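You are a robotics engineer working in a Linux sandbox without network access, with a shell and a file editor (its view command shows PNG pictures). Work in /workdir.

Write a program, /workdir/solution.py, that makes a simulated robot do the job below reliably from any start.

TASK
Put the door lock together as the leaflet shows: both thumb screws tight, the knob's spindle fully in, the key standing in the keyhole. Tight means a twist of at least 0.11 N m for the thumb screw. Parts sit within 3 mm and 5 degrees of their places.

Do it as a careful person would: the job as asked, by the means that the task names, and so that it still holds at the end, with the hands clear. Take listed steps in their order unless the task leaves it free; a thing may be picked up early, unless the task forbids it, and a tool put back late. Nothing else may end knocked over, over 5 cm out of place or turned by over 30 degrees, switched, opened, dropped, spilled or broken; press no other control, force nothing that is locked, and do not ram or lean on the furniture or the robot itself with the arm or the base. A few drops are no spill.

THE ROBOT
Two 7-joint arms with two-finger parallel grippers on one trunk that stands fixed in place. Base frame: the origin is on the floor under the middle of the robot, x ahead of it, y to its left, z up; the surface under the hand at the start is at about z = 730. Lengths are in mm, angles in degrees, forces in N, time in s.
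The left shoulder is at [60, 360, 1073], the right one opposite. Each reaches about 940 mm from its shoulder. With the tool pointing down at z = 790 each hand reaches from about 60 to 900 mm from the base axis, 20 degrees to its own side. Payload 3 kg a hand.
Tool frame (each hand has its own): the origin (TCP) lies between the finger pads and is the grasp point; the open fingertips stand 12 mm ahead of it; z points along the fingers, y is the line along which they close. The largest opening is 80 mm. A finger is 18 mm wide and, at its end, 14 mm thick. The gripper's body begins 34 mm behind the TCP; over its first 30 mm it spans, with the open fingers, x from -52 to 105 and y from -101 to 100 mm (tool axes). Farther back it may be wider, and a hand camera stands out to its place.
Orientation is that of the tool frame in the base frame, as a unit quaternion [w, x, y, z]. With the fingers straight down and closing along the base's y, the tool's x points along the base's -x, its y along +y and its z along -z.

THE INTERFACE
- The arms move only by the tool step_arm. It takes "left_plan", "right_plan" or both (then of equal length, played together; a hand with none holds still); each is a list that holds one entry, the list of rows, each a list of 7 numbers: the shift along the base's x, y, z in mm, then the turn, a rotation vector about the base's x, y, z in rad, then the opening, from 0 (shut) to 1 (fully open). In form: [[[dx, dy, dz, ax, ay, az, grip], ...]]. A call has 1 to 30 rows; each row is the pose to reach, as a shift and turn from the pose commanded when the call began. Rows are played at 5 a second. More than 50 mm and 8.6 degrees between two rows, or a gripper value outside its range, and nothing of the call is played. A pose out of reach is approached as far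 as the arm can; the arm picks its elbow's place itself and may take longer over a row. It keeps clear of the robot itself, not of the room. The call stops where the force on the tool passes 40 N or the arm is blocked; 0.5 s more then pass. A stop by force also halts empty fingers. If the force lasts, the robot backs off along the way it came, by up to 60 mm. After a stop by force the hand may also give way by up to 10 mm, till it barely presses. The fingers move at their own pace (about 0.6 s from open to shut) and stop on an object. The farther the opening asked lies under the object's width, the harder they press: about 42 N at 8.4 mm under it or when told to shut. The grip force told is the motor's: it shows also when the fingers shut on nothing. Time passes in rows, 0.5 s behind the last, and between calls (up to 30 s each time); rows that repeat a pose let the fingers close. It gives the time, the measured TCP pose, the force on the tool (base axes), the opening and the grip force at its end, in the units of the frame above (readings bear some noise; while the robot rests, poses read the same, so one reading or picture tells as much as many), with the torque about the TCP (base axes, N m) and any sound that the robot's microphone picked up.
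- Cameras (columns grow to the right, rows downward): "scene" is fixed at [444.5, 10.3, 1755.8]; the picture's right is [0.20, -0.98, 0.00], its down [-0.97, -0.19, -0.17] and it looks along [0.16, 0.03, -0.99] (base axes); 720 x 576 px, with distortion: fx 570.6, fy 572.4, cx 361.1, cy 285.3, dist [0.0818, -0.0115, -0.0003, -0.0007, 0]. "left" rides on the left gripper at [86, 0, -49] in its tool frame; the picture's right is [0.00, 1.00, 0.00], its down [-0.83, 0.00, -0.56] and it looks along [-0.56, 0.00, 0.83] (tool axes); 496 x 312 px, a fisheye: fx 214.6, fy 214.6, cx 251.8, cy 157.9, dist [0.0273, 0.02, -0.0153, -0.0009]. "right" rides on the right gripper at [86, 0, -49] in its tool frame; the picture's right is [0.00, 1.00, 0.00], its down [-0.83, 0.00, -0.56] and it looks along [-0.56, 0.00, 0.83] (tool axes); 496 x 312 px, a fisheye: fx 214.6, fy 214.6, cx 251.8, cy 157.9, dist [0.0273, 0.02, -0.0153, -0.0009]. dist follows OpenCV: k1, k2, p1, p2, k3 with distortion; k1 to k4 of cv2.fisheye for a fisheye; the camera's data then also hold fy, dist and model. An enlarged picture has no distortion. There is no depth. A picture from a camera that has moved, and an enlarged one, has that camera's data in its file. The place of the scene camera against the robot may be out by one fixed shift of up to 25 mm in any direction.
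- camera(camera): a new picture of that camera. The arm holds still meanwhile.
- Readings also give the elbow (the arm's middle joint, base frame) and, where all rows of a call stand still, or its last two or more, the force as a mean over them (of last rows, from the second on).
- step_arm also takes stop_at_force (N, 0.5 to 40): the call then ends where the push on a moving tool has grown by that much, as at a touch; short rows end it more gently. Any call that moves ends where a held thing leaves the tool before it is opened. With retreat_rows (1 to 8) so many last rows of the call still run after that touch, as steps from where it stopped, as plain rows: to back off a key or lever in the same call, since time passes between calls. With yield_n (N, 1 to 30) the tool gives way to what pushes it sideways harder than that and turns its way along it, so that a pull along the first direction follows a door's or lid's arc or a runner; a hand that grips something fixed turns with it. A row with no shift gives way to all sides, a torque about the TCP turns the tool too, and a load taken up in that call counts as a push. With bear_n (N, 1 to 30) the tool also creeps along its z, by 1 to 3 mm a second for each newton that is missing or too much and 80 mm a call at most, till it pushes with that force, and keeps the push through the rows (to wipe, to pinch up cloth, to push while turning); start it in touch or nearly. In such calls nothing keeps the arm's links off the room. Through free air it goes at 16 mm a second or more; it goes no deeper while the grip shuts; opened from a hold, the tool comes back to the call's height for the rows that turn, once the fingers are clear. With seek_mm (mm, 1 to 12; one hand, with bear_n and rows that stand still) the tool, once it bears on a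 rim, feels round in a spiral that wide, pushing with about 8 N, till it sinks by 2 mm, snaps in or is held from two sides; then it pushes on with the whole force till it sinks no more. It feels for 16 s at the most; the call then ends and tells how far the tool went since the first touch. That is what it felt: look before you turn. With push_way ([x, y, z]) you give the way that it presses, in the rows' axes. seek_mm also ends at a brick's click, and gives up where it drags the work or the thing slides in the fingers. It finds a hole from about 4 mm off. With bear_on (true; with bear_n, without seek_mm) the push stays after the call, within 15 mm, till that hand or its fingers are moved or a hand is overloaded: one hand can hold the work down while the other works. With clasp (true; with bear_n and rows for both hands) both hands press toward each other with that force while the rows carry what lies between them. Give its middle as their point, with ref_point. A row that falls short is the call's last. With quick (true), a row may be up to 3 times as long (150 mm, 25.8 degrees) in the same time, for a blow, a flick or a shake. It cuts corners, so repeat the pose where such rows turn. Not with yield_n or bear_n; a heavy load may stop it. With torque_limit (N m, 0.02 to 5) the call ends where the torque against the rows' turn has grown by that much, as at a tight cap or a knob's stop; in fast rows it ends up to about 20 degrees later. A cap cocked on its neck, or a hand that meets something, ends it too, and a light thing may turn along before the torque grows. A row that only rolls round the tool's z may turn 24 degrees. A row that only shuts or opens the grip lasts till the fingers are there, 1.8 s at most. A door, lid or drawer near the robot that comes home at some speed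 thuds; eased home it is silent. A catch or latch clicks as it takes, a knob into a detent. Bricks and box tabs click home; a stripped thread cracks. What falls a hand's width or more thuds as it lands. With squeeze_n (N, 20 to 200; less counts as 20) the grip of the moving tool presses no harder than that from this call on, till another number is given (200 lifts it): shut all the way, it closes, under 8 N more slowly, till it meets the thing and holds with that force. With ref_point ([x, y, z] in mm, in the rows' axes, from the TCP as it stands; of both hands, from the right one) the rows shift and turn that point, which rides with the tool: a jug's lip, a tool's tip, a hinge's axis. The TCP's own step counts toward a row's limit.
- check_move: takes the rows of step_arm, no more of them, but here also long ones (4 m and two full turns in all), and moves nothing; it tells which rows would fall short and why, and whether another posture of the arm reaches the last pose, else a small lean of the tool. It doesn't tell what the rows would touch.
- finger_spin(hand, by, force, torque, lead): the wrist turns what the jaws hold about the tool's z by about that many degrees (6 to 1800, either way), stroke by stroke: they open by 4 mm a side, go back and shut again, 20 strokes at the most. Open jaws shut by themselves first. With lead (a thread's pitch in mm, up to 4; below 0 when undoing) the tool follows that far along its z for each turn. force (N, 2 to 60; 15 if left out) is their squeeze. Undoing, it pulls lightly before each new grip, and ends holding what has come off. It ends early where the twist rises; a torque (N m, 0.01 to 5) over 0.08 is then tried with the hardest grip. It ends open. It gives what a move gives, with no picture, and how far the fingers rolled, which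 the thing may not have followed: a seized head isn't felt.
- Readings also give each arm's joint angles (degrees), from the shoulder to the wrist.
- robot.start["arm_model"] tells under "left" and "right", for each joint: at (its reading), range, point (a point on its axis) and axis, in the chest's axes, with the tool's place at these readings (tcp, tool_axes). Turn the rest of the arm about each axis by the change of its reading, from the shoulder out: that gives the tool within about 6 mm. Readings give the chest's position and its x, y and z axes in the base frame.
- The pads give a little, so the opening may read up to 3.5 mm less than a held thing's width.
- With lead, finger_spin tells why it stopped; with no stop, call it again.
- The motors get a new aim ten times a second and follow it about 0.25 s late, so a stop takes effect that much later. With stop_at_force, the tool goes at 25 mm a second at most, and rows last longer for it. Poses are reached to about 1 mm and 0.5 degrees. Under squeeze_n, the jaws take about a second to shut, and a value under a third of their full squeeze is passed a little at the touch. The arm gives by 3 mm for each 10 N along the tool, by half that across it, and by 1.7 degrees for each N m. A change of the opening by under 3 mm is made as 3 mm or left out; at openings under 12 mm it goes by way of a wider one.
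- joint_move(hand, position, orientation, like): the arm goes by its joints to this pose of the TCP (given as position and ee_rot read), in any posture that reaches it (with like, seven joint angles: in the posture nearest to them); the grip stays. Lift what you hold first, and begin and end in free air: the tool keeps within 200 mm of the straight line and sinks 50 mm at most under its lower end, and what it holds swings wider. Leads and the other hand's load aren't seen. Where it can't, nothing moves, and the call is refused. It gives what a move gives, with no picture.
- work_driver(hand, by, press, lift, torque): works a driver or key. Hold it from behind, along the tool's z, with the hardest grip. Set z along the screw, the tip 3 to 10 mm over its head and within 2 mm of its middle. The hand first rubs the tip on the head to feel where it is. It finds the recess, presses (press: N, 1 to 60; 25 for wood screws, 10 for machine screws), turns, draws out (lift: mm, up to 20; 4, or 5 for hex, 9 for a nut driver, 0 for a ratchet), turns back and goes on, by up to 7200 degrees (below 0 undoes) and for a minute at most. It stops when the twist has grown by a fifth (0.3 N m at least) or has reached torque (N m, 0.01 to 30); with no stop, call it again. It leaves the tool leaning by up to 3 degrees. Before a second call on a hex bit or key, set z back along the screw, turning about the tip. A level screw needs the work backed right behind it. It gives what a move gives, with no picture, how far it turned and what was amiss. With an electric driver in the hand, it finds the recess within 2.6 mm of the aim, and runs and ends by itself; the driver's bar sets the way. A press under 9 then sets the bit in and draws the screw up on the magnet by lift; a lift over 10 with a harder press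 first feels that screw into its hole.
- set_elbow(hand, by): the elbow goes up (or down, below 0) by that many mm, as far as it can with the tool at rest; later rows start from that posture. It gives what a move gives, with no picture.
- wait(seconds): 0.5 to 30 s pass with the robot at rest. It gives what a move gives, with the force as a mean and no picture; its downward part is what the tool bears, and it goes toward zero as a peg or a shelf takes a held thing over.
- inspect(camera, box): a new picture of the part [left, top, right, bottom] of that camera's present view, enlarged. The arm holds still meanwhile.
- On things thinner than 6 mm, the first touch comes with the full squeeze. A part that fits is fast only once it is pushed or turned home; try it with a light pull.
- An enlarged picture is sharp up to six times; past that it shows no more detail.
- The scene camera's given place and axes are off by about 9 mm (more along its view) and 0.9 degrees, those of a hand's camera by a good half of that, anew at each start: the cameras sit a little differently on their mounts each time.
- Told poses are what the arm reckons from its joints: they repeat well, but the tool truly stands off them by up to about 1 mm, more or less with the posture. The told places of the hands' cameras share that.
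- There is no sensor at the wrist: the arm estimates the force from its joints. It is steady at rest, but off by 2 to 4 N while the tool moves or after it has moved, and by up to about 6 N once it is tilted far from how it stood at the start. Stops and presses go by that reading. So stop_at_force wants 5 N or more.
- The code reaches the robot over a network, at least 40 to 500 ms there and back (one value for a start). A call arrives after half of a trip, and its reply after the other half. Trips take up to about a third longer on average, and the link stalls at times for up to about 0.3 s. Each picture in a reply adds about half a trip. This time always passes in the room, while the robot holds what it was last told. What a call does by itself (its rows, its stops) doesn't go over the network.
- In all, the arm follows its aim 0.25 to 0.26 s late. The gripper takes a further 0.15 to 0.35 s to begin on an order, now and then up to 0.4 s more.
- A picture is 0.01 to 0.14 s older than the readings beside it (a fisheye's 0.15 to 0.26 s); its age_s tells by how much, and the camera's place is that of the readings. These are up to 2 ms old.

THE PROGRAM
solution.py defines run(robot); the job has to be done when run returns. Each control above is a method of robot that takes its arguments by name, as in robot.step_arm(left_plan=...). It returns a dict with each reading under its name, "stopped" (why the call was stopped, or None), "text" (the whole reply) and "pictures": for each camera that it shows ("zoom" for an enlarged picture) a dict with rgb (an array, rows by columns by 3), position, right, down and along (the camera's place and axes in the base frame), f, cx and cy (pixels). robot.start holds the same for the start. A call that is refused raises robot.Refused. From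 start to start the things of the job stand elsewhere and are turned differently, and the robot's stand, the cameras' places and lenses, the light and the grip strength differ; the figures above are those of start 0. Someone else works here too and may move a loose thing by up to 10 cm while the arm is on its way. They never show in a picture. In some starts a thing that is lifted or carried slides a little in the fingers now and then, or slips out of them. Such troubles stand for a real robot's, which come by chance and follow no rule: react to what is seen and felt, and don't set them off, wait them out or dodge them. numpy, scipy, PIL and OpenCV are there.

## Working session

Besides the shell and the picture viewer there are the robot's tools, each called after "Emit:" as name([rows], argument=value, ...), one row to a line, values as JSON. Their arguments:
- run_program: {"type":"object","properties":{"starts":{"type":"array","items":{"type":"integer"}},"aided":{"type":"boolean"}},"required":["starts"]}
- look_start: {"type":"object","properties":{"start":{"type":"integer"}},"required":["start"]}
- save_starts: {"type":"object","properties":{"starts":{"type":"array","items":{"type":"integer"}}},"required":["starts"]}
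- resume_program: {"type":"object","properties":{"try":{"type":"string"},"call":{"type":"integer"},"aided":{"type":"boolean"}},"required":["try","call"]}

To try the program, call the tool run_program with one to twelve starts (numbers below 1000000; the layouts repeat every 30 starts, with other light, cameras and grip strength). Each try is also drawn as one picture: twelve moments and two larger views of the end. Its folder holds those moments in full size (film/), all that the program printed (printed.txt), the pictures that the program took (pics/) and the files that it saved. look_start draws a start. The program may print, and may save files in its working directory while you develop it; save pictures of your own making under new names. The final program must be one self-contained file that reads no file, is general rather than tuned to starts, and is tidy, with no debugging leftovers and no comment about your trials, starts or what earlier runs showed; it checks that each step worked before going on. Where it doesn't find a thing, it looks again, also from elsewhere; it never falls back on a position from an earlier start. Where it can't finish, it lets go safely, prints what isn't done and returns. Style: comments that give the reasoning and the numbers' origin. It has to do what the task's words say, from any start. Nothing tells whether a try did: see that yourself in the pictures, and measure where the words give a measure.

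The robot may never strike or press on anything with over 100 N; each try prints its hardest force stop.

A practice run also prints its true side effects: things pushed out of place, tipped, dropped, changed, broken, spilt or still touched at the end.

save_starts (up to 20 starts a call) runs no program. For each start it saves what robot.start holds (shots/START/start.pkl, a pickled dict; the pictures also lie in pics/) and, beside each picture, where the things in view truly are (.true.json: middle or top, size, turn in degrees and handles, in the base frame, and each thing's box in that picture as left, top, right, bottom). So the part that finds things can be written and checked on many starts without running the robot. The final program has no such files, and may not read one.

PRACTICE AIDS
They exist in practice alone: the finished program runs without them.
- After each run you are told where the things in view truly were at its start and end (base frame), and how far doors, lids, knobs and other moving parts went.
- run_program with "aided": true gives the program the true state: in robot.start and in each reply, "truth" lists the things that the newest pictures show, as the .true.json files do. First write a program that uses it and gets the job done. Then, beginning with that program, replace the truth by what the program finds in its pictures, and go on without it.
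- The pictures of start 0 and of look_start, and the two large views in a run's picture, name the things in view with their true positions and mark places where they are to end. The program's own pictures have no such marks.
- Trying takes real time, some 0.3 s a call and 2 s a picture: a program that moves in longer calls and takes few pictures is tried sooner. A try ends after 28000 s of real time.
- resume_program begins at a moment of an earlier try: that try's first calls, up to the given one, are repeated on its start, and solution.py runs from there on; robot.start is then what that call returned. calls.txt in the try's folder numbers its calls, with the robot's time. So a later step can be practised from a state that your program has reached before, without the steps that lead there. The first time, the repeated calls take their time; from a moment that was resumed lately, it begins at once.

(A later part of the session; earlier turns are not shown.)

Emit:
run_program(starts=[120,142,143,146,148,149,168,160])

```text
start 120: the program ran to its end; ended at 988 s after 562 calls; force stops 0; side effects: none; picture: runs/035_start120/film.png
truly, at the start (base frame, mm): lock case middle [726.0, 135.0, 742.0], turned -68.0 degrees; dead bolt middle [623.0, 333.0, 737.0], turned -72.0 degrees; latch bolt middle [714.0, 416.0, 737.0], turned 72.0 degrees; square-holed follower middle [616.0, 204.0, 739.0], turned 152.0 degrees; latch spring middle [756.0, -12.0, 737.0], turned 150.0 degrees; lock lever middle [829.0, 402.0, 751.0], turned -4.0 degrees; lock lever middle [825.0, 347.0, 751.0], turned -4.0 degrees; lock lever middle [822.0, 293.0, 751.0], turned -4.0 degrees; lock cover middle [792.0, -136.0, 755.0], turned 177.0 degrees; door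 knob middle [570.0, -193.0, 767.0], turned -126.0 degrees; iron key middle [649.0, -187.0, 774.0], turned -90.0 degrees; thumb screw middle [648.0, -97.0, 767.0], turned -90.0 degrees; thumb screw middle [648.0, -142.0, 767.0], turned -90.0 degrees; screw holder middle [649.0, -172.0, 748.0], turned -90.0 degrees; cover holder middle [775.0, -149.0, 739.0], turned -78.0 degrees; lever holder middle [829.0, 347.0, 740.0], turned -94.0 degrees
truly, at the end (base frame, mm): lock case middle [644.0, 76.0, 742.0], turned 120.0 degrees; dead bolt middle [644.0, 108.0, 740.0], turned 120.0 degrees; latch bolt middle [609.0, 74.0, 740.0], turned 119.0 degrees; square-holed follower middle [645.0, 34.0, 742.0], turned 119.0 degrees; latch spring middle [620.0, 83.0, 740.0], turned 120.0 degrees; lock lever middle [651.0, 89.0, 740.0], turned 119.0 degrees; lock lever middle [651.0, 89.0, 737.0], turned 119.0 degrees; lock lever middle [651.0, 89.0, 743.0], turned 119.0 degrees; lock cover middle [645.0, 75.0, 758.0], turned 120.0 degrees; door knob middle [649.0, 36.0, 773.0], turned 29.0 degrees; iron key middle [672.0, 100.0, 771.0], turned 120.0 degrees; thumb screw middle [606.0, 123.0, 754.0], turned -179.0 degrees; thumb screw middle [706.0, 42.0, 754.0], turned 152.0 degrees
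The lock is put together.

start 142: the program ran to its end; ended at 1102 s after 626 calls; force stops 0; side effects: none; picture: runs/035_start142/film.png
truly, at the start (base frame, mm): lock case middle [716.0, -83.0, 742.0], turned -69.0 degrees; dead bolt middle [579.0, -27.0, 737.0], turned -81.0 degrees; latch bolt middle [631.0, 125.0, 737.0], turned -31.0 degrees; square-holed follower middle [570.0, -128.0, 739.0], turned -150.0 degrees; latch spring middle [851.0, -248.0, 737.0], turned -64.0 degrees; lock lever middle [783.0, 225.0, 751.0], turned -5.0 degrees; lock lever middle [779.0, 170.0, 751.0], turned -5.0 degrees; lock lever middle [774.0, 115.0, 751.0], turned -5.0 degrees; lock cover middle [779.0, -333.0, 755.0], turned 163.0 degrees; door knob middle [547.0, -311.0, 767.0], turned -161.0 degrees; iron key middle [637.0, -375.0, 774.0], turned -88.0 degrees; thumb screw middle [634.0, -285.0, 767.0], turned -88.0 degrees; thumb screw middle [636.0, -330.0, 767.0], turned -88.0 degrees; screw holder middle [637.0, -360.0, 748.0], turned -88.0 degrees; cover holder middle [767.0, -291.0, 739.0], turned -94.0 degrees; lever holder middle [782.0, 170.0, 740.0], turned -95.0 degrees
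truly, at the end (base frame, mm): lock case middle [669.0, -44.0, 742.0], turned -148.0 degrees; dead bolt middle [636.0, -46.0, 740.0], turned -148.0 degrees; latch bolt middle [672.0, -80.0, 740.0], turned -148.0 degrees; square-holed follower middle [710.0, -42.0, 742.0], turned -149.0 degrees; lock lever middle [655.0, -37.0, 737.0], turned -149.0 degrees; lock lever middle [655.0, -37.0, 740.0], turned -149.0 degrees; lock lever middle [655.0, -37.0, 743.0], turned -148.0 degrees; lock cover middle [669.0, -43.0, 758.0], turned -148.0 degrees; door knob middle [707.0, -38.0, 773.0], turned 31.0 degrees; iron key middle [645.0, -19.0, 771.0], turned -148.0 degrees; thumb screw middle [624.0, -84.0, 754.0], turned -151.0 degrees; thumb screw middle [700.0, 19.0, 754.0], turned -157.0 degrees; screw holder middle [635.0, -361.0, 748.0], turned -88.0 degrees
The lock is put together.

start 143: the program ran to its end; ended at 1128 s after 707 calls; force stops 0; side effects: none; picture: runs/035_start143/film.png
truly, at the start (base frame, mm): lock case middle [731.0, 77.0, 742.0], turned 87.0 degrees; dead bolt middle [784.0, 471.0, 737.0], turned -42.0 degrees; latch bolt middle [571.0, 285.0, 737.0], turned -121.0 degrees; square-holed follower middle [611.0, -79.0, 739.0], turned -165.0 degrees; latch spring middle [573.0, 10.0, 737.0], turned -13.0 degrees; lock lever middle [780.0, 363.0, 751.0], turned 5.0 degrees; lock lever middle [786.0, 308.0, 751.0], turned 5.0 degrees; lock lever middle [791.0, 254.0, 751.0], turned 5.0 degrees; lock cover middle [782.0, -153.0, 751.0], turned 71.0 degrees; door knob middle [555.0, -228.0, 767.0], turned 94.0 degrees; iron key middle [636.0, -251.0, 774.0], turned -85.0 degrees; thumb screw middle [628.0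, -161.0, 767.0], turned -85.0 degrees; thumb screw middle [632.0, -206.0, 767.0], turned -85.0 degrees; screw holder middle [635.0, -236.0, 748.0], turned -85.0 degrees; cover holder middle [747.0, -88.0, 739.0], turned -78.0 degrees; lever holder middle [789.0, 309.0, 740.0], turned -85.0 degrees
truly, at the end (base frame, mm): lock case middle [646.0, 74.0, 742.0], turned -60.0 degrees; dead bolt middle [648.0, 41.0, 740.0], turned -61.0 degrees; latch bolt middle [682.0, 75.0, 740.0], turned -60.0 degrees; square-holed follower middle [646.0, 115.0, 742.0], turned -60.0 degrees; latch spring middle [671.0, 66.0, 740.0], turned -60.0 degrees; lock lever middle [640.0, 60.0, 737.0], turned -59.0 degrees; lock lever middle [640.0, 60.0, 740.0], turned -59.0 degrees; lock lever middle [640.0, 60.0, 743.0], turned -59.0 degrees; lock cover middle [647.0, 74.0, 758.0], turned -60.0 degrees; door knob middle [642.0, 112.0, 773.0], turned 30.0 degrees; iron key middle [622.0, 50.0, 771.0], turned -59.0 degrees; thumb screw middle [685.0, 27.0, 754.0], turned -50.0 degrees; thumb screw middle [585.0, 107.0, 754.0], turned -94.0 degrees; screw holder middle [635.0, -236.0, 748.0], turned -85.0 degrees
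Trying again: the left hand did not get where it was sent (stopped in row 6 (left hand): the held thing left the tool; the commanded pose is now the measured one).
Trying again: the left hand did not get where it was sent (stopped in row 4 (left hand): the held thing left the tool; the commanded pose is now the measured one).
Trying again: the right hand did not get where it was sent (stopped in row 4 (right hand): the held thing left the tool; the commanded pose is now the measured one).
The lock is put together.

start 146: the program ran to its end; ended at 1151 s after 729 calls; force stops 0; side effects: none; picture: runs/035_start146/film.png
truly, at the start (base frame, mm): lock case middle [799.0, 59.0, 742.0], turned -7.0 degrees; dead bolt middle [640.0, 243.0, 737.0], turned -26.0 degrees; latch bolt middle [715.0, 423.0, 737.0], turned -158.0 degrees; square-holed follower middle [536.0, 181.0, 739.0], turned 101.0 degrees; latch spring middle [599.0, -357.0, 737.0], turned 51.0 degrees; lock lever middle [815.0, 297.0, 751.0], turned -7.0 degrees; lock lever middle [808.0, 242.0, 751.0], turned -7.0 degrees; lock lever middle [801.0, 188.0, 751.0], turned -7.0 degrees; lock cover middle [633.0, 31.0, 737.0], turned 102.0 degrees; door knob middle [709.0, -378.0, 767.0], turned -153.0 degrees; iron key middle [618.0, -206.0, 774.0], turned -86.0 degrees; thumb screw middle [611.0, -117.0, 767.0], turned -86.0 degrees; thumb screw middle [614.0, -161.0, 767.0], turned -86.0 degrees; screw holder middle [617.0, -191.0, 748.0], turned -86.0 degrees; cover holder middle [770.0, -170.0, 739.0], turned -90.0 degrees; lever holder middle [811.0, 242.0, 740.0], turned -97.0 degrees
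truly, at the end (base frame, mm): lock case middle [667.0, 43.0, 742.0], turned -92.0 degrees; dead bolt middle [652.0, 16.0, 740.0], turned -91.0 degrees; latch bolt middle [699.0, 27.0, 740.0], turned -92.0 degrees; square-holed follower middle [689.0, 79.0, 742.0], turned -91.0 degrees; latch spring middle [685.0, 24.0, 740.0], turned -90.0 degrees; lock lever middle [654.0, 35.0, 737.0], turned -91.0 degrees; lock lever middle [654.0, 35.0, 743.0], turned -91.0 degrees; lock lever middle [654.0, 35.0, 740.0], turned -91.0 degrees; lock cover middle [668.0, 43.0, 758.0], turned -92.0 degrees; door knob middle [684.0, 79.0, 773.0], turned 177.0 degrees; iron key middle [633.0, 36.0, 771.0], turned -90.0 degrees; thumb screw middle [676.0, -17.0, 754.0], turned -98.0 degrees; thumb screw middle [632.0, 104.0, 754.0], turned -92.0 degrees
Trying again: the lever has slid too far in the fingers.
The lock is put together.

start 148: the program ran to its end; ended at 1219 s after 769 calls; force stops 0; side effects: none; picture: runs/035_start148/film.png
truly, at the start (base frame, mm): lock case middle [711.0, 158.0, 742.0], turned -90.0 degrees; dead bolt middle [568.0, 234.0, 737.0], turned 75.0 degrees; latch bolt middle [682.0, 403.0, 737.0], turned -100.0 degrees; square-holed follower middle [872.0, 120.0, 739.0], turned 19.0 degrees; latch spring middle [543.0, -19.0, 737.0], turned -108.0 degrees; lock lever middle [775.0, 443.0, 751.0], turned 10.0 degrees; lock lever middle [784.0, 389.0, 751.0], turned 10.0 degrees; lock lever middle [794.0, 335.0, 751.0], turned 10.0 degrees; lock cover middle [779.0, -81.0, 755.0], turned -66.0 degrees; door knob middle [563.0, -182.0, 767.0], turned -95.0 degrees; iron key middle [647.0, -123.0, 774.0], turned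 -87.0 degrees; thumb screw middle [642.0, -33.0, 767.0], turned -87.0 degrees; thumb screw middle [645.0, -78.0, 767.0], turned -87.0 degrees; screw holder middle [646.0, -108.0, 748.0], turned -87.0 degrees; lever holder middle [788.0, 389.0, 740.0], turned -80.0 degrees; cover holder middle [749.0, -123.0, 739.0], turned -85.0 degrees
truly, at the end (base frame, mm): lock case middle [582.0, 179.0, 742.0], turned -90.0 degrees; dead bolt middle [567.0, 151.0, 740.0], turned -91.0 degrees; latch bolt middle [614.0, 163.0, 740.0], turned -91.0 degrees; square-holed follower middle [603.0, 215.0, 742.0], turned -90.0 degrees; latch spring middle [600.0, 161.0, 740.0], turned -91.0 degrees; lock lever middle [569.0, 171.0, 737.0], turned -91.0 degrees; lock lever middle [570.0, 171.0, 740.0], turned -90.0 degrees; lock lever middle [570.0, 171.0, 743.0], turned -90.0 degrees; lock cover middle [582.0, 180.0, 758.0], turned -90.0 degrees; door knob middle [598.0, 215.0, 773.0], turned -90.0 degrees; iron key middle [549.0, 172.0, 771.0], turned -90.0 degrees; thumb screw middle [593.0, 119.0, 754.0], turned -89.0 degrees; thumb screw middle [546.0, 240.0, 754.0], turned -94.0 degrees
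Trying again: the left hand did not get where it was sent (stopped in row 15 (left hand): the held thing left the tool; the commanded pose is now the measured one).
Trying again: the left hand did not get where it was sent (stopped in row 6 (left hand): the held thing left the tool; the commanded pose is now the measured one).
The lock is put together.

start 149: the program ran to its end; ended at 1232 s after 666 calls; force stops 0; side effects: none; picture: runs/035_start149/film.png
truly, at the start (base frame, mm): lock case middle [770.0, 75.0, 742.0], turned -89.0 degrees; dead bolt middle [576.0, 315.0, 737.0], turned -77.0 degrees; latch bolt middle [676.0, 386.0, 737.0], turned -89.0 degrees; square-holed follower middle [648.0, 3.0, 739.0], turned -165.0 degrees; latch spring middle [646.0, 207.0, 737.0], turned 17.0 degrees; lock lever middle [775.0, 323.0, 751.0], turned 6.0 degrees; lock lever middle [780.0, 269.0, 751.0], turned 6.0 degrees; lock lever middle [786.0, 214.0, 751.0], turned 6.0 degrees; lock cover middle [785.0, -227.0, 752.0], turned 36.0 degrees; door knob middle [555.0, -263.0, 767.0], turned 23.0 degrees; iron key middle [640.0, -253.0, 774.0], turned -91.0 degrees; thumb screw middle [642.0, -163.0, 767.0], turned -91.0 degrees; thumb screw middle [641.0, -208.0, 767.0], turned -91.0 degrees; lever holder middle [784.0, 269.0, 740.0], turned -84.0 degrees; screw holder middle [640.0, -238.0, 748.0], turned -91.0 degrees; lock leaflet middle [957.0, 118.0, 863.0], turned -88.0 degrees
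truly, at the end (base frame, mm): lock case middle [671.0, 45.0, 742.0], turned -90.0 degrees; dead bolt middle [655.0, 16.0, 740.0], turned -90.0 degrees; latch bolt middle [702.0, 29.0, 740.0], turned -90.0 degrees; square-holed follower middle [691.0, 81.0, 742.0], turned -91.0 degrees; latch spring middle [688.0, 27.0, 740.0], turned -91.0 degrees; lock lever middle [658.0, 37.0, 737.0], turned -90.0 degrees; lock lever middle [658.0, 37.0, 740.0], turned -90.0 degrees; lock lever middle [658.0, 37.0, 743.0], turned -90.0 degrees; lock cover middle [671.0, 45.0, 758.0], turned -90.0 degrees; door knob middle [685.0, 81.0, 773.0], turned -1.0 degrees; iron key middle [637.0, 37.0, 771.0], turned -90.0 degrees; thumb screw middle [681.0, -15.0, 754.0], turned -88.0 degrees; thumb screw middle [634.0, 105.0, 754.0], turned -65.0 degrees; screw holder middle [640.0, -238.0, 748.0], turned -91.0 degrees
Trying again: the right hand did not get where it was sent (stopped in row 12 (right hand): the held thing left the tool; the commanded pose is now the measured one).
The lock is put together.

start 168: the program ran to its end; ended at 1284 s after 581 calls; force stops 0; side effects: none; picture: runs/035_start168/film.png
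truly, at the start (base frame, mm): lock case middle [658.0, 59.0, 742.0], turned -174.0 degrees; dead bolt middle [598.0, 375.0, 737.0], turned -24.0 degrees; latch bolt middle [638.0, 208.0, 737.0], turned -63.0 degrees; square-holed follower middle [791.0, 107.0, 739.0], turned -166.0 degrees; latch spring middle [568.0, -384.0, 737.0], turned 103.0 degrees; lock lever middle [801.0, 284.0, 751.0], turned 12.0 degrees; lock lever middle [813.0, 230.0, 751.0], turned 12.0 degrees; lock lever middle [824.0, 177.0, 751.0], turned 12.0 degrees; lock cover middle [798.0, -138.0, 755.0], turned -63.0 degrees; door knob middle [576.0, -157.0, 767.0], turned 95.0 degrees; iron key middle [652.0, -247.0, 774.0], turned -93.0 degrees; thumb screw middle [657.0, -157.0, 767.0], turned -93.0 degrees; thumb screw middle [655.0, -202.0, 767.0], turned -93.0 degrees; screw holder middle [653.0, -232.0, 748.0], turned -93.0 degrees; cover holder middle [779.0, -169.0, 739.0], turned -104.0 degrees
truly, at the end (base frame, mm): lock case middle [636.0, 43.0, 742.0], turned 119.0 degrees; dead bolt middle [636.0, 75.0, 740.0], turned 119.0 degrees; latch bolt middle [601.0, 42.0, 740.0], turned 119.0 degrees; square-holed follower middle [636.0, 1.0, 742.0], turned 119.0 degrees; latch spring middle [613.0, 52.0, 740.0], turned 118.0 degrees; lock lever middle [644.0, 57.0, 737.0], turned 119.0 degrees; lock lever middle [644.0, 57.0, 740.0], turned 119.0 degrees; lock lever middle [644.0, 57.0, 743.0], turned 119.0 degrees; lock cover middle [636.0, 43.0, 758.0], turned 118.0 degrees; door knob middle [640.0, 4.0, 773.0], turned -61.0 degrees; iron key middle [661.0, 66.0, 771.0], turned 119.0 degrees; thumb screw middle [599.0, 91.0, 754.0], turned 118.0 degrees; thumb screw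 middle [698.0, 8.0, 754.0], turned 120.0 degrees; screw holder middle [653.0, -232.0, 748.0], turned -93.0 degrees
The lock is put together.

start 160: the program ran to its end; ended at 1046 s after 627 calls; force stops 0; side effects: none; picture: runs/035_start160/film.png
truly, at the start (base frame, mm): lock case middle [692.0, -13.0, 742.0], turned 2.0 degrees; dead bolt middle [633.0, 265.0, 737.0], turned 152.0 degrees; latch bolt middle [679.0, 153.0, 737.0], turned -8.0 degrees; square-holed follower middle [847.0, 46.0, 739.0], turned 87.0 degrees; latch spring middle [879.0, -105.0, 737.0], turned -173.0 degrees; lock lever middle [817.0, 340.0, 751.0], turned -10.0 degrees; lock lever middle [808.0, 286.0, 751.0], turned -10.0 degrees; lock lever middle [799.0, 232.0, 751.0], turned -10.0 degrees; lock cover middle [847.0, -221.0, 753.0], turned 89.0 degrees; door knob middle [726.0, -411.0, 767.0], turned -46.0 degrees; iron key middle [687.0, -245.0, 774.0], turned -67.0 degrees; thumb screw middle [652.0, -162.0, 767.0], turned -67.0 degrees; thumb screw middle [670.0, -203.0, 767.0], turned -67.0 degrees; screw holder middle [681.0, -231.0, 748.0], turned -67.0 degrees; lever holder middle [812.0, 286.0, 740.0], turned -100.0 degrees; cover holder middle [812.0, -279.0, 739.0], turned -84.0 degrees
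truly, at the end (base frame, mm): lock case middle [685.0, -2.0, 742.0], turned -120.0 degrees; dead bolt middle [658.0, -20.0, 740.0], turned -120.0 degrees; latch bolt middle [705.0, -31.0, 740.0], turned -120.0 degrees; square-holed follower middle [721.0, 20.0, 742.0], turned -120.0 degrees; lock lever middle [670.0, -3.0, 737.0], turned -119.0 degrees; lock lever middle [670.0, -3.0, 740.0], turned -119.0 degrees; lock lever middle [670.0, -3.0, 743.0], turned -119.0 degrees; lock cover middle [686.0, -2.0, 758.0], turned -120.0 degrees; door knob middle [716.0, 22.0, 773.0], turned 150.0 degrees; iron key middle [653.0, 8.0, 771.0], turned -120.0 degrees; thumb screw middle [664.0, -59.0, 754.0], turned -60.0 degrees; thumb screw middle [683.0, 69.0, 754.0], turned -59.0 degrees
The lock is put together.
```

```bash
cd /workdir && ls dev | tr '\n' ' ' && ls runs/035_start143 && for n in 143 146 148 149; do echo "=== $n"; grep -v '  fit' runs/035_start$n/log.txt | grep -v 'held \[' | cut -c1-170 | grep -B3 -A9 TROUBLE | head -70; done
```

```text
all.sh base.py cal ckpt.py devcal.py drops.py dv.py e1.py e10.py e11.py e12.py e13.py e14.py e15.py e16.py e17.py e2.py e3.py e4.py e5.py e5b.py e6.py e7.py e8.py e9.py fing0.pkl fitf.py fitm.py he0.pkl hooks.py lib.py mk.sh montage.py old_p7.py old_view.py orbit0.pkl p1_geom.py p2_view.py p3_models.py p4_arm.py p5_plan.py p6_find.py p7_hands.py p8_job.py replay.py st.pkl survey0.pkl t1.py t10.py t11.py t12.py t13.py t14.py t15.py t16.py t17.py t18.py t19.py t19b.py t2.py t20.py t21.py t22.py t23.py t24.py t25.py t26.py t27.py t28.py t29.py t3.py t4.py t5.py t6.py t7.py t8.py t9.py truth0.pkl calls.txt
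film
film.png
fits
log.txt
pics
printed.txt
solution.py
state_0.pkl
state_1.pkl
state_10.pkl
state_11.pkl
state_2.pkl
state_3.pkl
state_4.pkl
state_5.pkl
state_6.pkl
state_7.pkl
state_8.pkl
state_9.pkl
=== 143
[174s c108] ## checkpoint 0 call 108
[174s c108] == dead bolt left cost 2.5 at [786. 471. 737.] tilt 0 grasp [60.  0. 14.] [ 0. -0.  0.  0.] 36.4 0 wind 44
[192s c118]   ! step_arm {} stopped in row 6 (left hand): the held thing left the tool; the commanded pose is now the measured one
[192s c118] TROUBLE the left hand did not get where it was sent (stopped in row 6 (left hand): the held thing left the tool; the commanded pose is now the measured one)
[195s c120] find again case [648.47  75.05 741.92]
[205s c125] found again case [649.07  75.71 741.73] tilt 0
[205s c125] find again dead bolt [785.11 470.07 750.67]
[239s c145] examined dead bolt [787.11 470.07 737.42] -> [785.87 470.08 737.11] tilt 1 s 0.66
[239s c145] found again dead bolt [785.87 470.08 737.11] tilt 1
[239s c145] == dead bolt left cost 2.5 at [786. 470. 737.] tilt 1 grasp [60.  0. 14.] [ 0. -0.  0.  0.] 36.4 0 wind 44
[254s c156] insert dead bolt
[270s c187] seated dead bolt [ 0.84  0.44 -0.25  0.04 -0.16 -0.23]
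[270s c187] ## checkpoint 1 call 187
--
[297s c223] == lever left cost 1.5 at [787. 307. 751.] tilt 0 grasp [47.   0.  10.8] [ 0. -0.  0.  0.] 30.8 2.5 wind 4
[309s c232] insert lever
[311s c233]   ! step_arm {} stopped in row 4 (left hand): the held thing left the tool; the commanded pose is now the measured one
[311s c233] TROUBLE the left hand did not get where it was sent (stopped in row 4 (left hand): the held thing left the tool; the commanded pose is now the measured one)
[314s c235] find again case [649.21  75.76 742.67]
[323s c240] found again case [648.8   75.75 742.43] tilt 0
[323s c240] find again lever [774.17 285.66 775.14]
[355s c260] examined lever [786.17 307.66 753.45] -> [786.49 307.4  750.75] tilt 0 s 0.82
[355s c260] found again lever [786.49 307.4  750.75] tilt 0
[355s c260] == lever left cost 1.5 at [786. 307. 751.] tilt 0 grasp [47.   0.  10.8] [ 0. -0.  0.  0.] 30.8 2.5 wind 33
[377s c269] insert lever
[391s c296] seated lever [-0.15  0.51  0.21  0.   -0.11 -0.4 ]
[391s c296] ## checkpoint 3 call 296
--
[1017s c639] unwound 1
[1030s c649] insert key
[1032s c650]   ! step_arm {} stopped in row 4 (right hand): the held thing left the tool; the commanded pose is now the measured one
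[1032s c650] TROUBLE the right hand did not get where it was sent (stopped in row 4 (right hand): the held thing left the tool; the commanded pose is now the measured one
[1035s c652] find again cover [648.42  73.   757.37]
[1049s c658] found again cover [648.46  73.11 757.33] tilt 0
[1049s c658] find again key [ 635.67 -241.19  821.14]
[1054s c659] unwind left 114
[1057s c660] unwound 0
[1086s c679] examined key [ 637.67 -251.19  767.8 ] -> [ 637.5  -251.69  773.19] tilt 0 s 0.63
[1086s c679] found again key [ 637.5  -251.69  773.19] tilt 0
[1086s c679] == key right cost 0.0 at [ 638. -252.  773.] tilt 0 grasp [-0. -0. 65.] [ 0. -0.  0. 90.] 13.0 0 wind 52
[1109s c689] insert key
=== 146
[252s c227] ## checkpoint 2 call 227
[252s c227] == lever left cost 1.5 at [810. 243. 750.] tilt 0 grasp [47.   0.  10.8] [ 0. -0.  0.  0.] 30.8 2.5 wind 32
[266s c236] insert lever
[272s c249] TROUBLE the lever has slid too far in the fingers
[274s c250] set_down lever [638. 254. 730.] tilt 3
[291s c257] find again lever [638.   280.   732.79]
[304s c264] examined lever [638.   280.   732.79] -> [638.73 279.91 731.23] tilt 1 s 0.8
[304s c264] found again lever [638.73 279.91 731.23] tilt 1
[304s c264] find again case [671.81  44.84 742.54]
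[340s c277] examined case [671.81  44.84 742.54] -> [671.7   45.38 741.47] tilt 0 s 0.63
[340s c277] found again case [671.7   45.38 741.47] tilt 0
[340s c277] find again lever [638.73 279.91 731.23]
[354s c284] examined lever [638.73 279.91 731.23] -> [638.4  279.8  730.85] tilt 1 s 0.75
=== 148
[231s c117] == dead bolt left cost 2.1 at [568. 234. 738.] tilt 0 grasp [58.5  0.  14. ] [ 0. -0.  0.  0.] 36.4 0.5 wind 39
[255s c131] set_down dead bolt [609. 406. 729.] tilt 0
[266s c133]   ! step_arm {} stopped in row 15 (left hand): the held thing left the tool; the commanded pose is now the measured one
[266s c133] TROUBLE the left hand did not get where it was sent (stopped in row 15 (left hand): the held thing left the tool; the commanded pose is now the measured one)
[270s c135] find again case [711.87 157.78 741.97]
[281s c140] found again case [712.   157.63 742.08] tilt 0
[281s c140] find again dead bolt [601.96 423.38 754.97]
[316s c160] examined dead bolt [591.96 431.38 736.85] -> [593.1  431.92 737.46] tilt 2 s 0.62
[316s c160] found again dead bolt [593.1  431.92 737.46] tilt 2
[316s c160] workplace [588. 180.] -90 []
[316s c160] == case left cost 0.0 at [712. 158. 742.] tilt 0 grasp [ -0.  -53.6  19. ] [ 0. -0.  0.  0.] 11.8 0 wind 93
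[336s c178] set_down case [588. 180. 729.] tilt 0
[347s c191] ## checkpoint 0 call 191
--
[408s c264] ## checkpoint 2 call 264
[408s c264] == lever left cost 1.5 at [784. 388. 751.] tilt 0 grasp [47.   0.  10.8] [ 0. -0.  0.  0.] 30.8 2.5 wind 52
[423s c272]   ! step_arm {} stopped in row 6 (left hand): the held thing left the tool; the commanded pose is now the measured one
[423s c272] TROUBLE the left hand did not get where it was sent (stopped in row 6 (left hand): the held thing left the tool; the commanded pose is now the measured one)
[426s c274] find again case [587.27 179.62 742.15]
[437s c279] found again case [586.86 179.79 742.15] tilt 0
[437s c279] find again lever [786.13 388.55 764.52]
[471s c301] examined lever [786.13 388.55 752.88] -> [785.57 388.07 750.97] tilt 0 s 0.67
[471s c301] found again lever [785.57 388.07 750.97] tilt 0
[471s c301] == lever left cost 1.5 at [786. 388. 751.] tilt 0 grasp [47.   0.  10.8] [ 0. -0.  0.  0.] 30.8 2.5 wind 60
[492s c310] insert lever
[510s c340] seated lever [ 0.1  -0.04  0.37 -0.02 -0.08 -0.21]
[510s c340] ## checkpoint 3 call 340
=== 149
[431s c322] == follower right cost 2.0 at [548.  12. 738.] tilt 0 grasp [-0.  -0.  24.3] [ 0. -0.  0. 30.] 26.8 0 wind 10
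[454s c332] insert follower
[457s c333]   ! step_arm {} stopped in row 12 (right hand): the held thing left the tool; the commanded pose is now the measured one
[457s c333] TROUBLE the right hand did not get where it was sent (stopped in row 12 (right hand): the held thing left the tool; the commanded pose is now the measured one
[461s c335] find again case [671.3   44.53 741.93]
[477s c341] found again case [671.68  44.73 741.45] tilt 0
[477s c341] find again follower [583.99  34.   773.06]
[521s c365] examined follower [577.99  28.   737.76] -> [577.23  27.76 738.83] tilt 1 s 0.74
[521s c365] found again follower [577.23  27.76 738.83] tilt 1
[521s c365] == follower left cost 2.0 at [577.  28. 739.] tilt 1 grasp [-0.   0.  24.3] [ 0. -0.  0.  0.] 26.8 0 wind 57
[547s c375] insert follower
[568s c393] seated follower [ 0.66 -0.17  0.46 -0.08  0.06  0.2 ]
[568s c393] ## checkpoint 6 call 393
```

```bash
cd /workdir && for n in 120 142 143 146 148 149 168 160; do echo "=== $n"; grep -v '  fit' runs/035_start$n/log.txt | grep -E 'seated|screw [0-9]|finger_spin' | cut -c1-150 | tail -22; done | head -150
```

```text
=== 120
[227s c149] seated dead bolt [-0.38 -0.13 -0.1   0.06  0.04  0.13]
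[260s c175] seated lever [-0.14  0.08  0.4   0.02 -0.04 -0.06]
[295s c201] seated lever [-0.31  0.1   0.68  0.01  0.    0.19]
[328s c226] seated lever [ 0.22  0.    0.2   0.03 -0.03  0.1 ]
[355s c250] seated latch bolt [-0.33  0.27  0.3  -0.16 -0.02 -0.02]
[382s c284] seated follower [ 0.3   0.03  0.22  0.05  0.08 -0.  ]
[421s c323] seated spring [-0.1   0.5  -0.06  0.02 -0.2   0.46]
[483s c396] seated cover [-0.25 -0.7  -0.22 -0.26  0.    0.1 ]
[522s c437] seated thumb screw [-0.08 -0.3   0.66 -0.06  0.02 -0.08]
[527s c440] screw 19.24 [647.24  75.38] 119.3
[592s c443]   ! finger_spin {'hand': 'left', 'by': 900.0, 'lead': 0.8, 'torque': 0.13} fingers rolled: 900.0 | strokes: 7
[652s c444]   ! finger_spin {'hand': 'left', 'by': 900.0, 'lead': 0.8, 'torque': 0.13} fingers rolled: 900.0 | strokes: 7
[689s c445]   ! finger_spin {'hand': 'left', 'by': 694.4693405658691, 'lead': 0.8, 'torque': 0.13} fingers rolled: 391.0 | strokes: 5 | stopped: the t
[690s c448] screw 14.35 [645.92  75.77] 120.1
[720s c476] seated thumb screw [-0.11 -0.16  0.7  -0.02 -0.03 -0.16]
[726s c482] screw 19.05 [645.05  76.01] 120.0
[791s c485]   ! finger_spin {'hand': 'left', 'by': 900.0, 'lead': 0.8, 'torque': 0.13} fingers rolled: 900.0 | strokes: 7
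[852s c486]   ! finger_spin {'hand': 'left', 'by': 900.0, 'lead': 0.8, 'torque': 0.13} fingers rolled: 900.0 | strokes: 7
[896s c487]   ! finger_spin {'hand': 'left', 'by': 609.6159449901711, 'lead': 0.8, 'torque': 0.13} fingers rolled: 369.0 | strokes: 6 | stopped: the t
[898s c494] screw 14.27 [644.54  75.4 ] 119.5
[936s c530] seated knob [-0.43 -0.27  0.23  0.1  -0.17  0.61]
[980s c560] seated key [-0.27 -1.78 -1.56  0.35 -0.02  1.17]
=== 142
[502s c446] seated cover [ 0.1  -0.65 -0.05  0.03 -0.02 -0.15]
[545s c487] seated thumb screw [ 0.25 -0.03  0.68  0.07  0.02  0.17]
[551s c491] screw 19.48 [671.37 -44.86] -149.8
[605s c494]   ! finger_spin {'hand': 'right', 'by': 900.0, 'lead': 0.8, 'torque': 0.13} fingers rolled: 900.0 | strokes: 6
[665s c495]   ! finger_spin {'hand': 'right', 'by': 900.0, 'lead': 0.8, 'torque': 0.13} fingers rolled: 900.0 | strokes: 6
[726s c496]   ! finger_spin {'hand': 'right', 'by': 798.9183943205526, 'lead': 0.8, 'torque': 0.13} fingers rolled: 677.0 | strokes: 6
[742s c497]   ! finger_spin {'hand': 'right', 'by': 121.91839432055258, 'lead': 0.8, 'torque': 0.13} fingers rolled: 122.0 | strokes: 2
[744s c501] screw 14.4 [671.14 -46.68] -149.7
[750s c505] screw 14.55 [671.06 -46.51] -149.8
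[788s c507]   ! finger_spin {'hand': 'right', 'by': 384.46774336450517, 'lead': 0.8, 'torque': 0.13} fingers rolled: 185.0 | strokes: 5 | stopped: the
[789s c510] screw 14.57 [671.12 -46.36] -149.8
[846s c539] seated thumb screw [ 0.07 -1.77  0.76  0.1  -0.11 -0.25]
[851s c545] screw 18.15 [669.79 -45.58] -148.9
[915s c548]   ! finger_spin {'hand': 'right', 'by': 900.0, 'lead': 0.8, 'torque': 0.13} fingers rolled: 900.0 | strokes: 7
[974s c549]   ! finger_spin {'hand': 'right', 'by': 900.0, 'lead': 0.8, 'torque': 0.13} fingers rolled: 900.0 | strokes: 7
[992s c550]   ! finger_spin {'hand': 'right', 'by': 201.0193819056076, 'lead': 0.8, 'torque': 0.13} fingers rolled: 201.0 | strokes: 3
[994s c556] screw 14.24 [669.31 -45.38] -148.8
[997s c562] screw 13.68 [669.24 -45.29] -148.8
[1025s c565]   ! finger_spin {'hand': 'right', 'by': 360.0, 'lead': 0.8, 'torque': 0.13} fingers rolled: 125.0 | strokes: 4 | stopped: the twist at th
[1027s c569] screw 15.57 [668.91 -45.34] -148.5
[1063s c597] seated knob [ 0.49 -0.11  0.65 -0.04 -0.11 -0.36]
[1097s c625] seated key [-0.41 -0.47 -0.41  0.03  0.18  0.3 ]
=== 143
[270s c187] seated dead bolt [ 0.84  0.44 -0.25  0.04 -0.16 -0.23]
[297s c223] seated lever [-0.32  0.48  0.09 -0.01 -0.04 -0.22]
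[391s c296] seated lever [-0.15  0.51  0.21  0.   -0.11 -0.4 ]
[417s c332] seated lever [ 0.12  0.34  0.37 -0.01 -0.11  0.07]
[447s c380] seated latch bolt [ 0.63 -0.09  0.2   0.76 -0.51 -0.35]
[475s c406] seated follower [ 0.06 -0.03  0.27 -0.15  0.07 -0.61]
[502s c440] seated spring [ 0.02  0.42 -0.06  0.06  0.13  1.17]
[558s c508] seated cover [ 0.02  0.36 -0.49  0.04 -0.03 -0.17]
[591s c548] seated thumb screw [ 0.33 -0.5   0.69  0.06  0.06  0.09]
[594s c554] screw 19.11 [648.63  75.81] -60.0
[658s c557]   ! finger_spin {'hand': 'left', 'by': 900.0, 'lead': 0.8, 'torque': 0.13} fingers rolled: 900.0 | strokes: 7
[720s c558]   ! finger_spin {'hand': 'left', 'by': 900.0, 'lead': 0.8, 'torque': 0.13} fingers rolled: 900.0 | strokes: 7
[755s c559]   ! finger_spin {'hand': 'left', 'by': 636.1408315321942, 'lead': 0.8, 'torque': 0.13} fingers rolled: 355.0 | strokes: 5 | stopped: the t
[756s c565] screw 13.87 [647.69  74.19] -60.0
[806s c594] seated thumb screw [-0.4   0.79  0.61 -0.07 -0.13  0.03]
[812s c600] screw 19.19 [647.81  74.07] -59.9
[876s c603]   ! finger_spin {'hand': 'right', 'by': 900.0, 'lead': 0.8, 'torque': 0.13} fingers rolled: 900.0 | strokes: 7
[938s c604]   ! finger_spin {'hand': 'right', 'by': 900.0, 'lead': 0.8, 'torque': 0.13} fingers rolled: 900.0 | strokes: 7
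[975s c605]   ! finger_spin {'hand': 'right', 'by': 668.2593351594369, 'lead': 0.8, 'torque': 0.13} fingers rolled: 379.0 | strokes: 5 | stopped: the 
[977s c611] screw 14.5 [647.76  73.33] -59.1
[1011s c637] seated knob [ 0.51  0.56  0.6   0.04 -0.11  0.14]
[1123s c706] seated key [-0.39 -0.39 -0.16  0.08 -0.09  0.12]
=== 146
[215s c175] seated dead bolt [-0.33 -0.12 -0.12 -0.16 -0.08 -0.01]
[252s c227] seated lever [ 0.15  0.05  0.32 -0.02  0.07  0.2 ]
[391s c321] seated lever [ 0.08  0.1   0.35 -0.04 -0.07 -0.06]
[447s c375] seated lever [-0.2   0.51  0.21 -0.04 -0.08 -0.04]
[480s c425] seated latch bolt [-0.46  0.37 -0.25  0.5  -0.17  0.29]
[538s c464] seated follower [ 0.57 -0.14  0.32 -0.02  0.13  0.94]
[576s c502] seated spring [ 0.4   0.1   0.24  0.15 -0.    1.73]
[637s c568] seated cover [-0.25  0.18  0.01 -0.28  0.04 -0.16]
[688s c611] seated thumb screw [ 0.07 -0.1   0.63  0.05  0.05  0.1 ]
[691s c617] screw 19.09 [671.29  44.19] -92.2
[756s c620]   ! finger_spin {'hand': 'left', 'by': 900.0, 'lead': 0.8, 'torque': 0.13} fingers rolled: 900.0 | strokes: 7
[817s c621]   ! finger_spin {'hand': 'left', 'by': 900.0, 'lead': 0.8, 'torque': 0.13} fingers rolled: 900.0 | strokes: 7
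[890s c622]   ! finger_spin {'hand': 'left', 'by': 626.7284504701684, 'lead': 0.8, 'torque': 0.13} fingers rolled: 534.0 | strokes: 10 | stopped: the 
[892s c629] screw 14.35 [670.82  43.77] -92.5
[917s c654] seated thumb screw [-0.14 -0.    0.48  0.04 -0.06  0.  ]
[920s c657] screw 19.09 [670.68  43.42] -92.5
[974s c659]   ! finger_spin {'hand': 'left', 'by': 900.0, 'lead': 0.8, 'torque': 0.13} fingers rolled: 900.0 | strokes: 6
[1033s c660]   ! finger_spin {'hand': 'left', 'by': 900.0, 'lead': 0.8, 'torque': 0.13} fingers rolled: 900.0 | strokes: 6
[1078s c661]   ! finger_spin {'hand': 'left', 'by': 625.2001426619508, 'lead': 0.8, 'torque': 0.13} fingers rolled: 322.0 | strokes: 5 | stopped: the 
[1080s c667] screw 14.34 [668.69  43.43] -91.4
[1117s c701] seated knob [ 0.18  0.3   0.35 -0.05  0.01  0.28]
[1146s c728] seated key [-0.14 -0.92 -0.83  0.17 -0.45  0.74]
=== 148
[510s c340] seated lever [ 0.1  -0.04  0.37 -0.02 -0.08 -0.21]
[542s c380] seated lever [-0.04 -0.23  0.4  -0.06 -0.19  0.3 ]
[574s c431] seated latch bolt [ 0.5   0.35 -0.04  1.17 -0.48  0.25]
[641s c483] seated follower [ 0.38 -0.02  0.19  0.13  0.12 -0.19]
[673s c519] seated spring [ 0.16 -0.54  0.3  -0.15 -0.22 -3.53]
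[673s c519] seated spring [ 0.16 -0.54  0.3  -0.15 -0.22 -3.53]
[702s c556] seated spring [-0.16  0.38 -0.05 -0.01 -0.08 -1.73]
[758s c615] seated cover [-0.45  0.2  -0.07  0.03  0.17  0.3 ]
[791s c656] seated thumb screw [ 0.15  0.3   0.78  0.01 -0.02  0.11]
[794s c663] screw 18.98 [586.06 179.42] -90.9
[850s c666]   ! finger_spin {'hand': 'left', 'by': 900.0, 'lead': 0.8, 'torque': 0.13} fingers rolled: 900.0 | strokes: 6
[910s c667]   ! finger_spin {'hand': 'left', 'by': 900.0, 'lead': 0.8, 'torque': 0.13} fingers rolled: 890.0 | strokes: 6
[955s c668]   ! finger_spin {'hand': 'left', 'by': 587.9050971307333, 'lead': 0.8, 'torque': 0.13} fingers rolled: 401.0 | strokes: 5 | stopped: the t
[957s c674] screw 14.34 [584.3  179.31] -91.7
[983s c700] seated thumb screw [ 0.09  0.05  0.69  0.02 -0.07 -0.02]
[985s c704] screw 19.07 [584.73 179.34] -91.8
[1041s c707]   ! finger_spin {'hand': 'left', 'by': 900.0, 'lead': 0.8, 'torque': 0.13} fingers rolled: 900.0 | strokes: 6
[1100s c708]   ! finger_spin {'hand': 'left', 'by': 900.0, 'lead': 0.8, 'torque': 0.13} fingers rolled: 900.0 | strokes: 6
[1151s c709]   ! finger_spin {'hand': 'left', 'by': 616.4208978064016, 'lead': 0.8, 'torque': 0.13} fingers rolled: 364.0 | strokes: 6 | stopped: the 
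[1153s c712] screw 14.3 [582.93 178.42] -90.6
[1184s c740] seated knob [-0.25  0.26  0.4   0.2  -0.13  0.15]
[1215s c768] seated key [-0.23  0.14  0.06  0.11  0.01  0.56]
=== 149
[245s c162] seated dead bolt [ 0.62 -0.2   0.06 -0.07 -0.11 -0.13]
[286s c198] seated lever [-0.16  0.23  0.21 -0.04  0.08  0.01]
[327s c234] seated lever [-0.27  0.29  0.27 -0.   -0.09  0.05]
[367s c270] seated lever [ 0.15 -0.44  0.24 -0.04 -0.27 -0.24]
[431s c322] seated latch bolt [ 0.3  -0.35  0.14  0.9  -0.44  0.01]
[568s c393] seated follower [ 0.66 -0.17  0.46 -0.08  0.06  0.2 ]
[611s c430] seated spring [-0.2   0.14 -0.08 -0.03 -0.15 -0.05]
[696s c501] seated cover [ 0.2   0.53 -0.1   0.1  -0.07  0.21]
[743s c543] seated thumb screw [ 0.19  0.26  0.64 -0.   -0.02 -0.06]
[748s c549] screw 19.06 [671.02  44.63] -90.4
[815s c552]   ! finger_spin {'hand': 'left', 'by': 900.0, 'lead': 0.8, 'torque': 0.13} fingers rolled: 900.0 | strokes: 7
[876s c553]   ! finger_spin {'hand': 'left', 'by': 900.0, 'lead': 0.8, 'torque': 0.13} fingers rolled: 900.0 | strokes: 7
[923s c554]   ! finger_spin {'hand': 'left', 'by': 611.2623480413367, 'lead': 0.8, 'torque': 0.13} fingers rolled: 412.0 | strokes: 7 | stopped: the t
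[925s c560] screw 13.68 [670.63  44.47] -90.3
[966s c588] seated thumb screw [ 0.33  0.1   0.8  -0.03  0.05 -0.07]
[972s c594] screw 19.17 [670.26  44.5 ] -90.3
[1039s c597]   ! finger_spin {'hand': 'right', 'by': 900.0, 'lead': 0.8, 'torque': 0.13} fingers rolled: 900.0 | strokes: 7
[1100s c598]   ! finger_spin {'hand': 'right', 'by': 900.0, 'lead': 0.8, 'torque': 0.13} fingers rolled: 900.0 | strokes: 7
[1145s c599]   ! finger_spin {'hand': 'right', 'by': 659.977172474104, 'lead': 0.8, 'torque': 0.13} fingers rolled: 366.0 | strokes: 6 | stopped: the 
[1147s c605] screw 14.51 [669.93  44.77] -90.3
[1189s c637] seated knob [-0.17 -0.1   0.52 -0.01 -0.1   0.3 ]
[1226s c665] seated key [ 0.17 -0.15 -0.16  0.12 -0.04 -0.33]
=== 168
[269s c137] seated dead bolt [-0.56 -0.06 -0.07  0.05  0.1   0.23]
[309s c163] seated lever [-0.08 -0.43  0.31  0.03 -0.09  0.09]
[350s c189] seated lever [-0.12  0.32  0.53 -0.02  0.12  0.21]
[392s c213] seated lever [-0.11 -0.33  0.24  0.05  0.01  0.27]
[490s c280] seated latch bolt [ 0.43 -0.34  0.58 -0.02 -0.32 -0.45]
[560s c318] seated follower [-0.06  0.32  0.02  0.03  0.01  0.31]
[613s c355] seated spring [ 0.14  0.29  0.24  0.06 -0.04 -1.24]
[711s c425] seated cover [ 0.01  0.01 -0.24  0.01 -0.02 -0.49]
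[766s c463] seated thumb screw [ 0.13  0.02  0.6  -0.01 -0.01  0.  ]
[773s c469] screw 19.12 [637.38  44.28] 119.5
[832s c472]   ! finger_spin {'hand': 'right', 'by': 900.0, 'lead': 0.8, 'torque': 0.13} fingers rolled: 900.0 | strokes: 6
```

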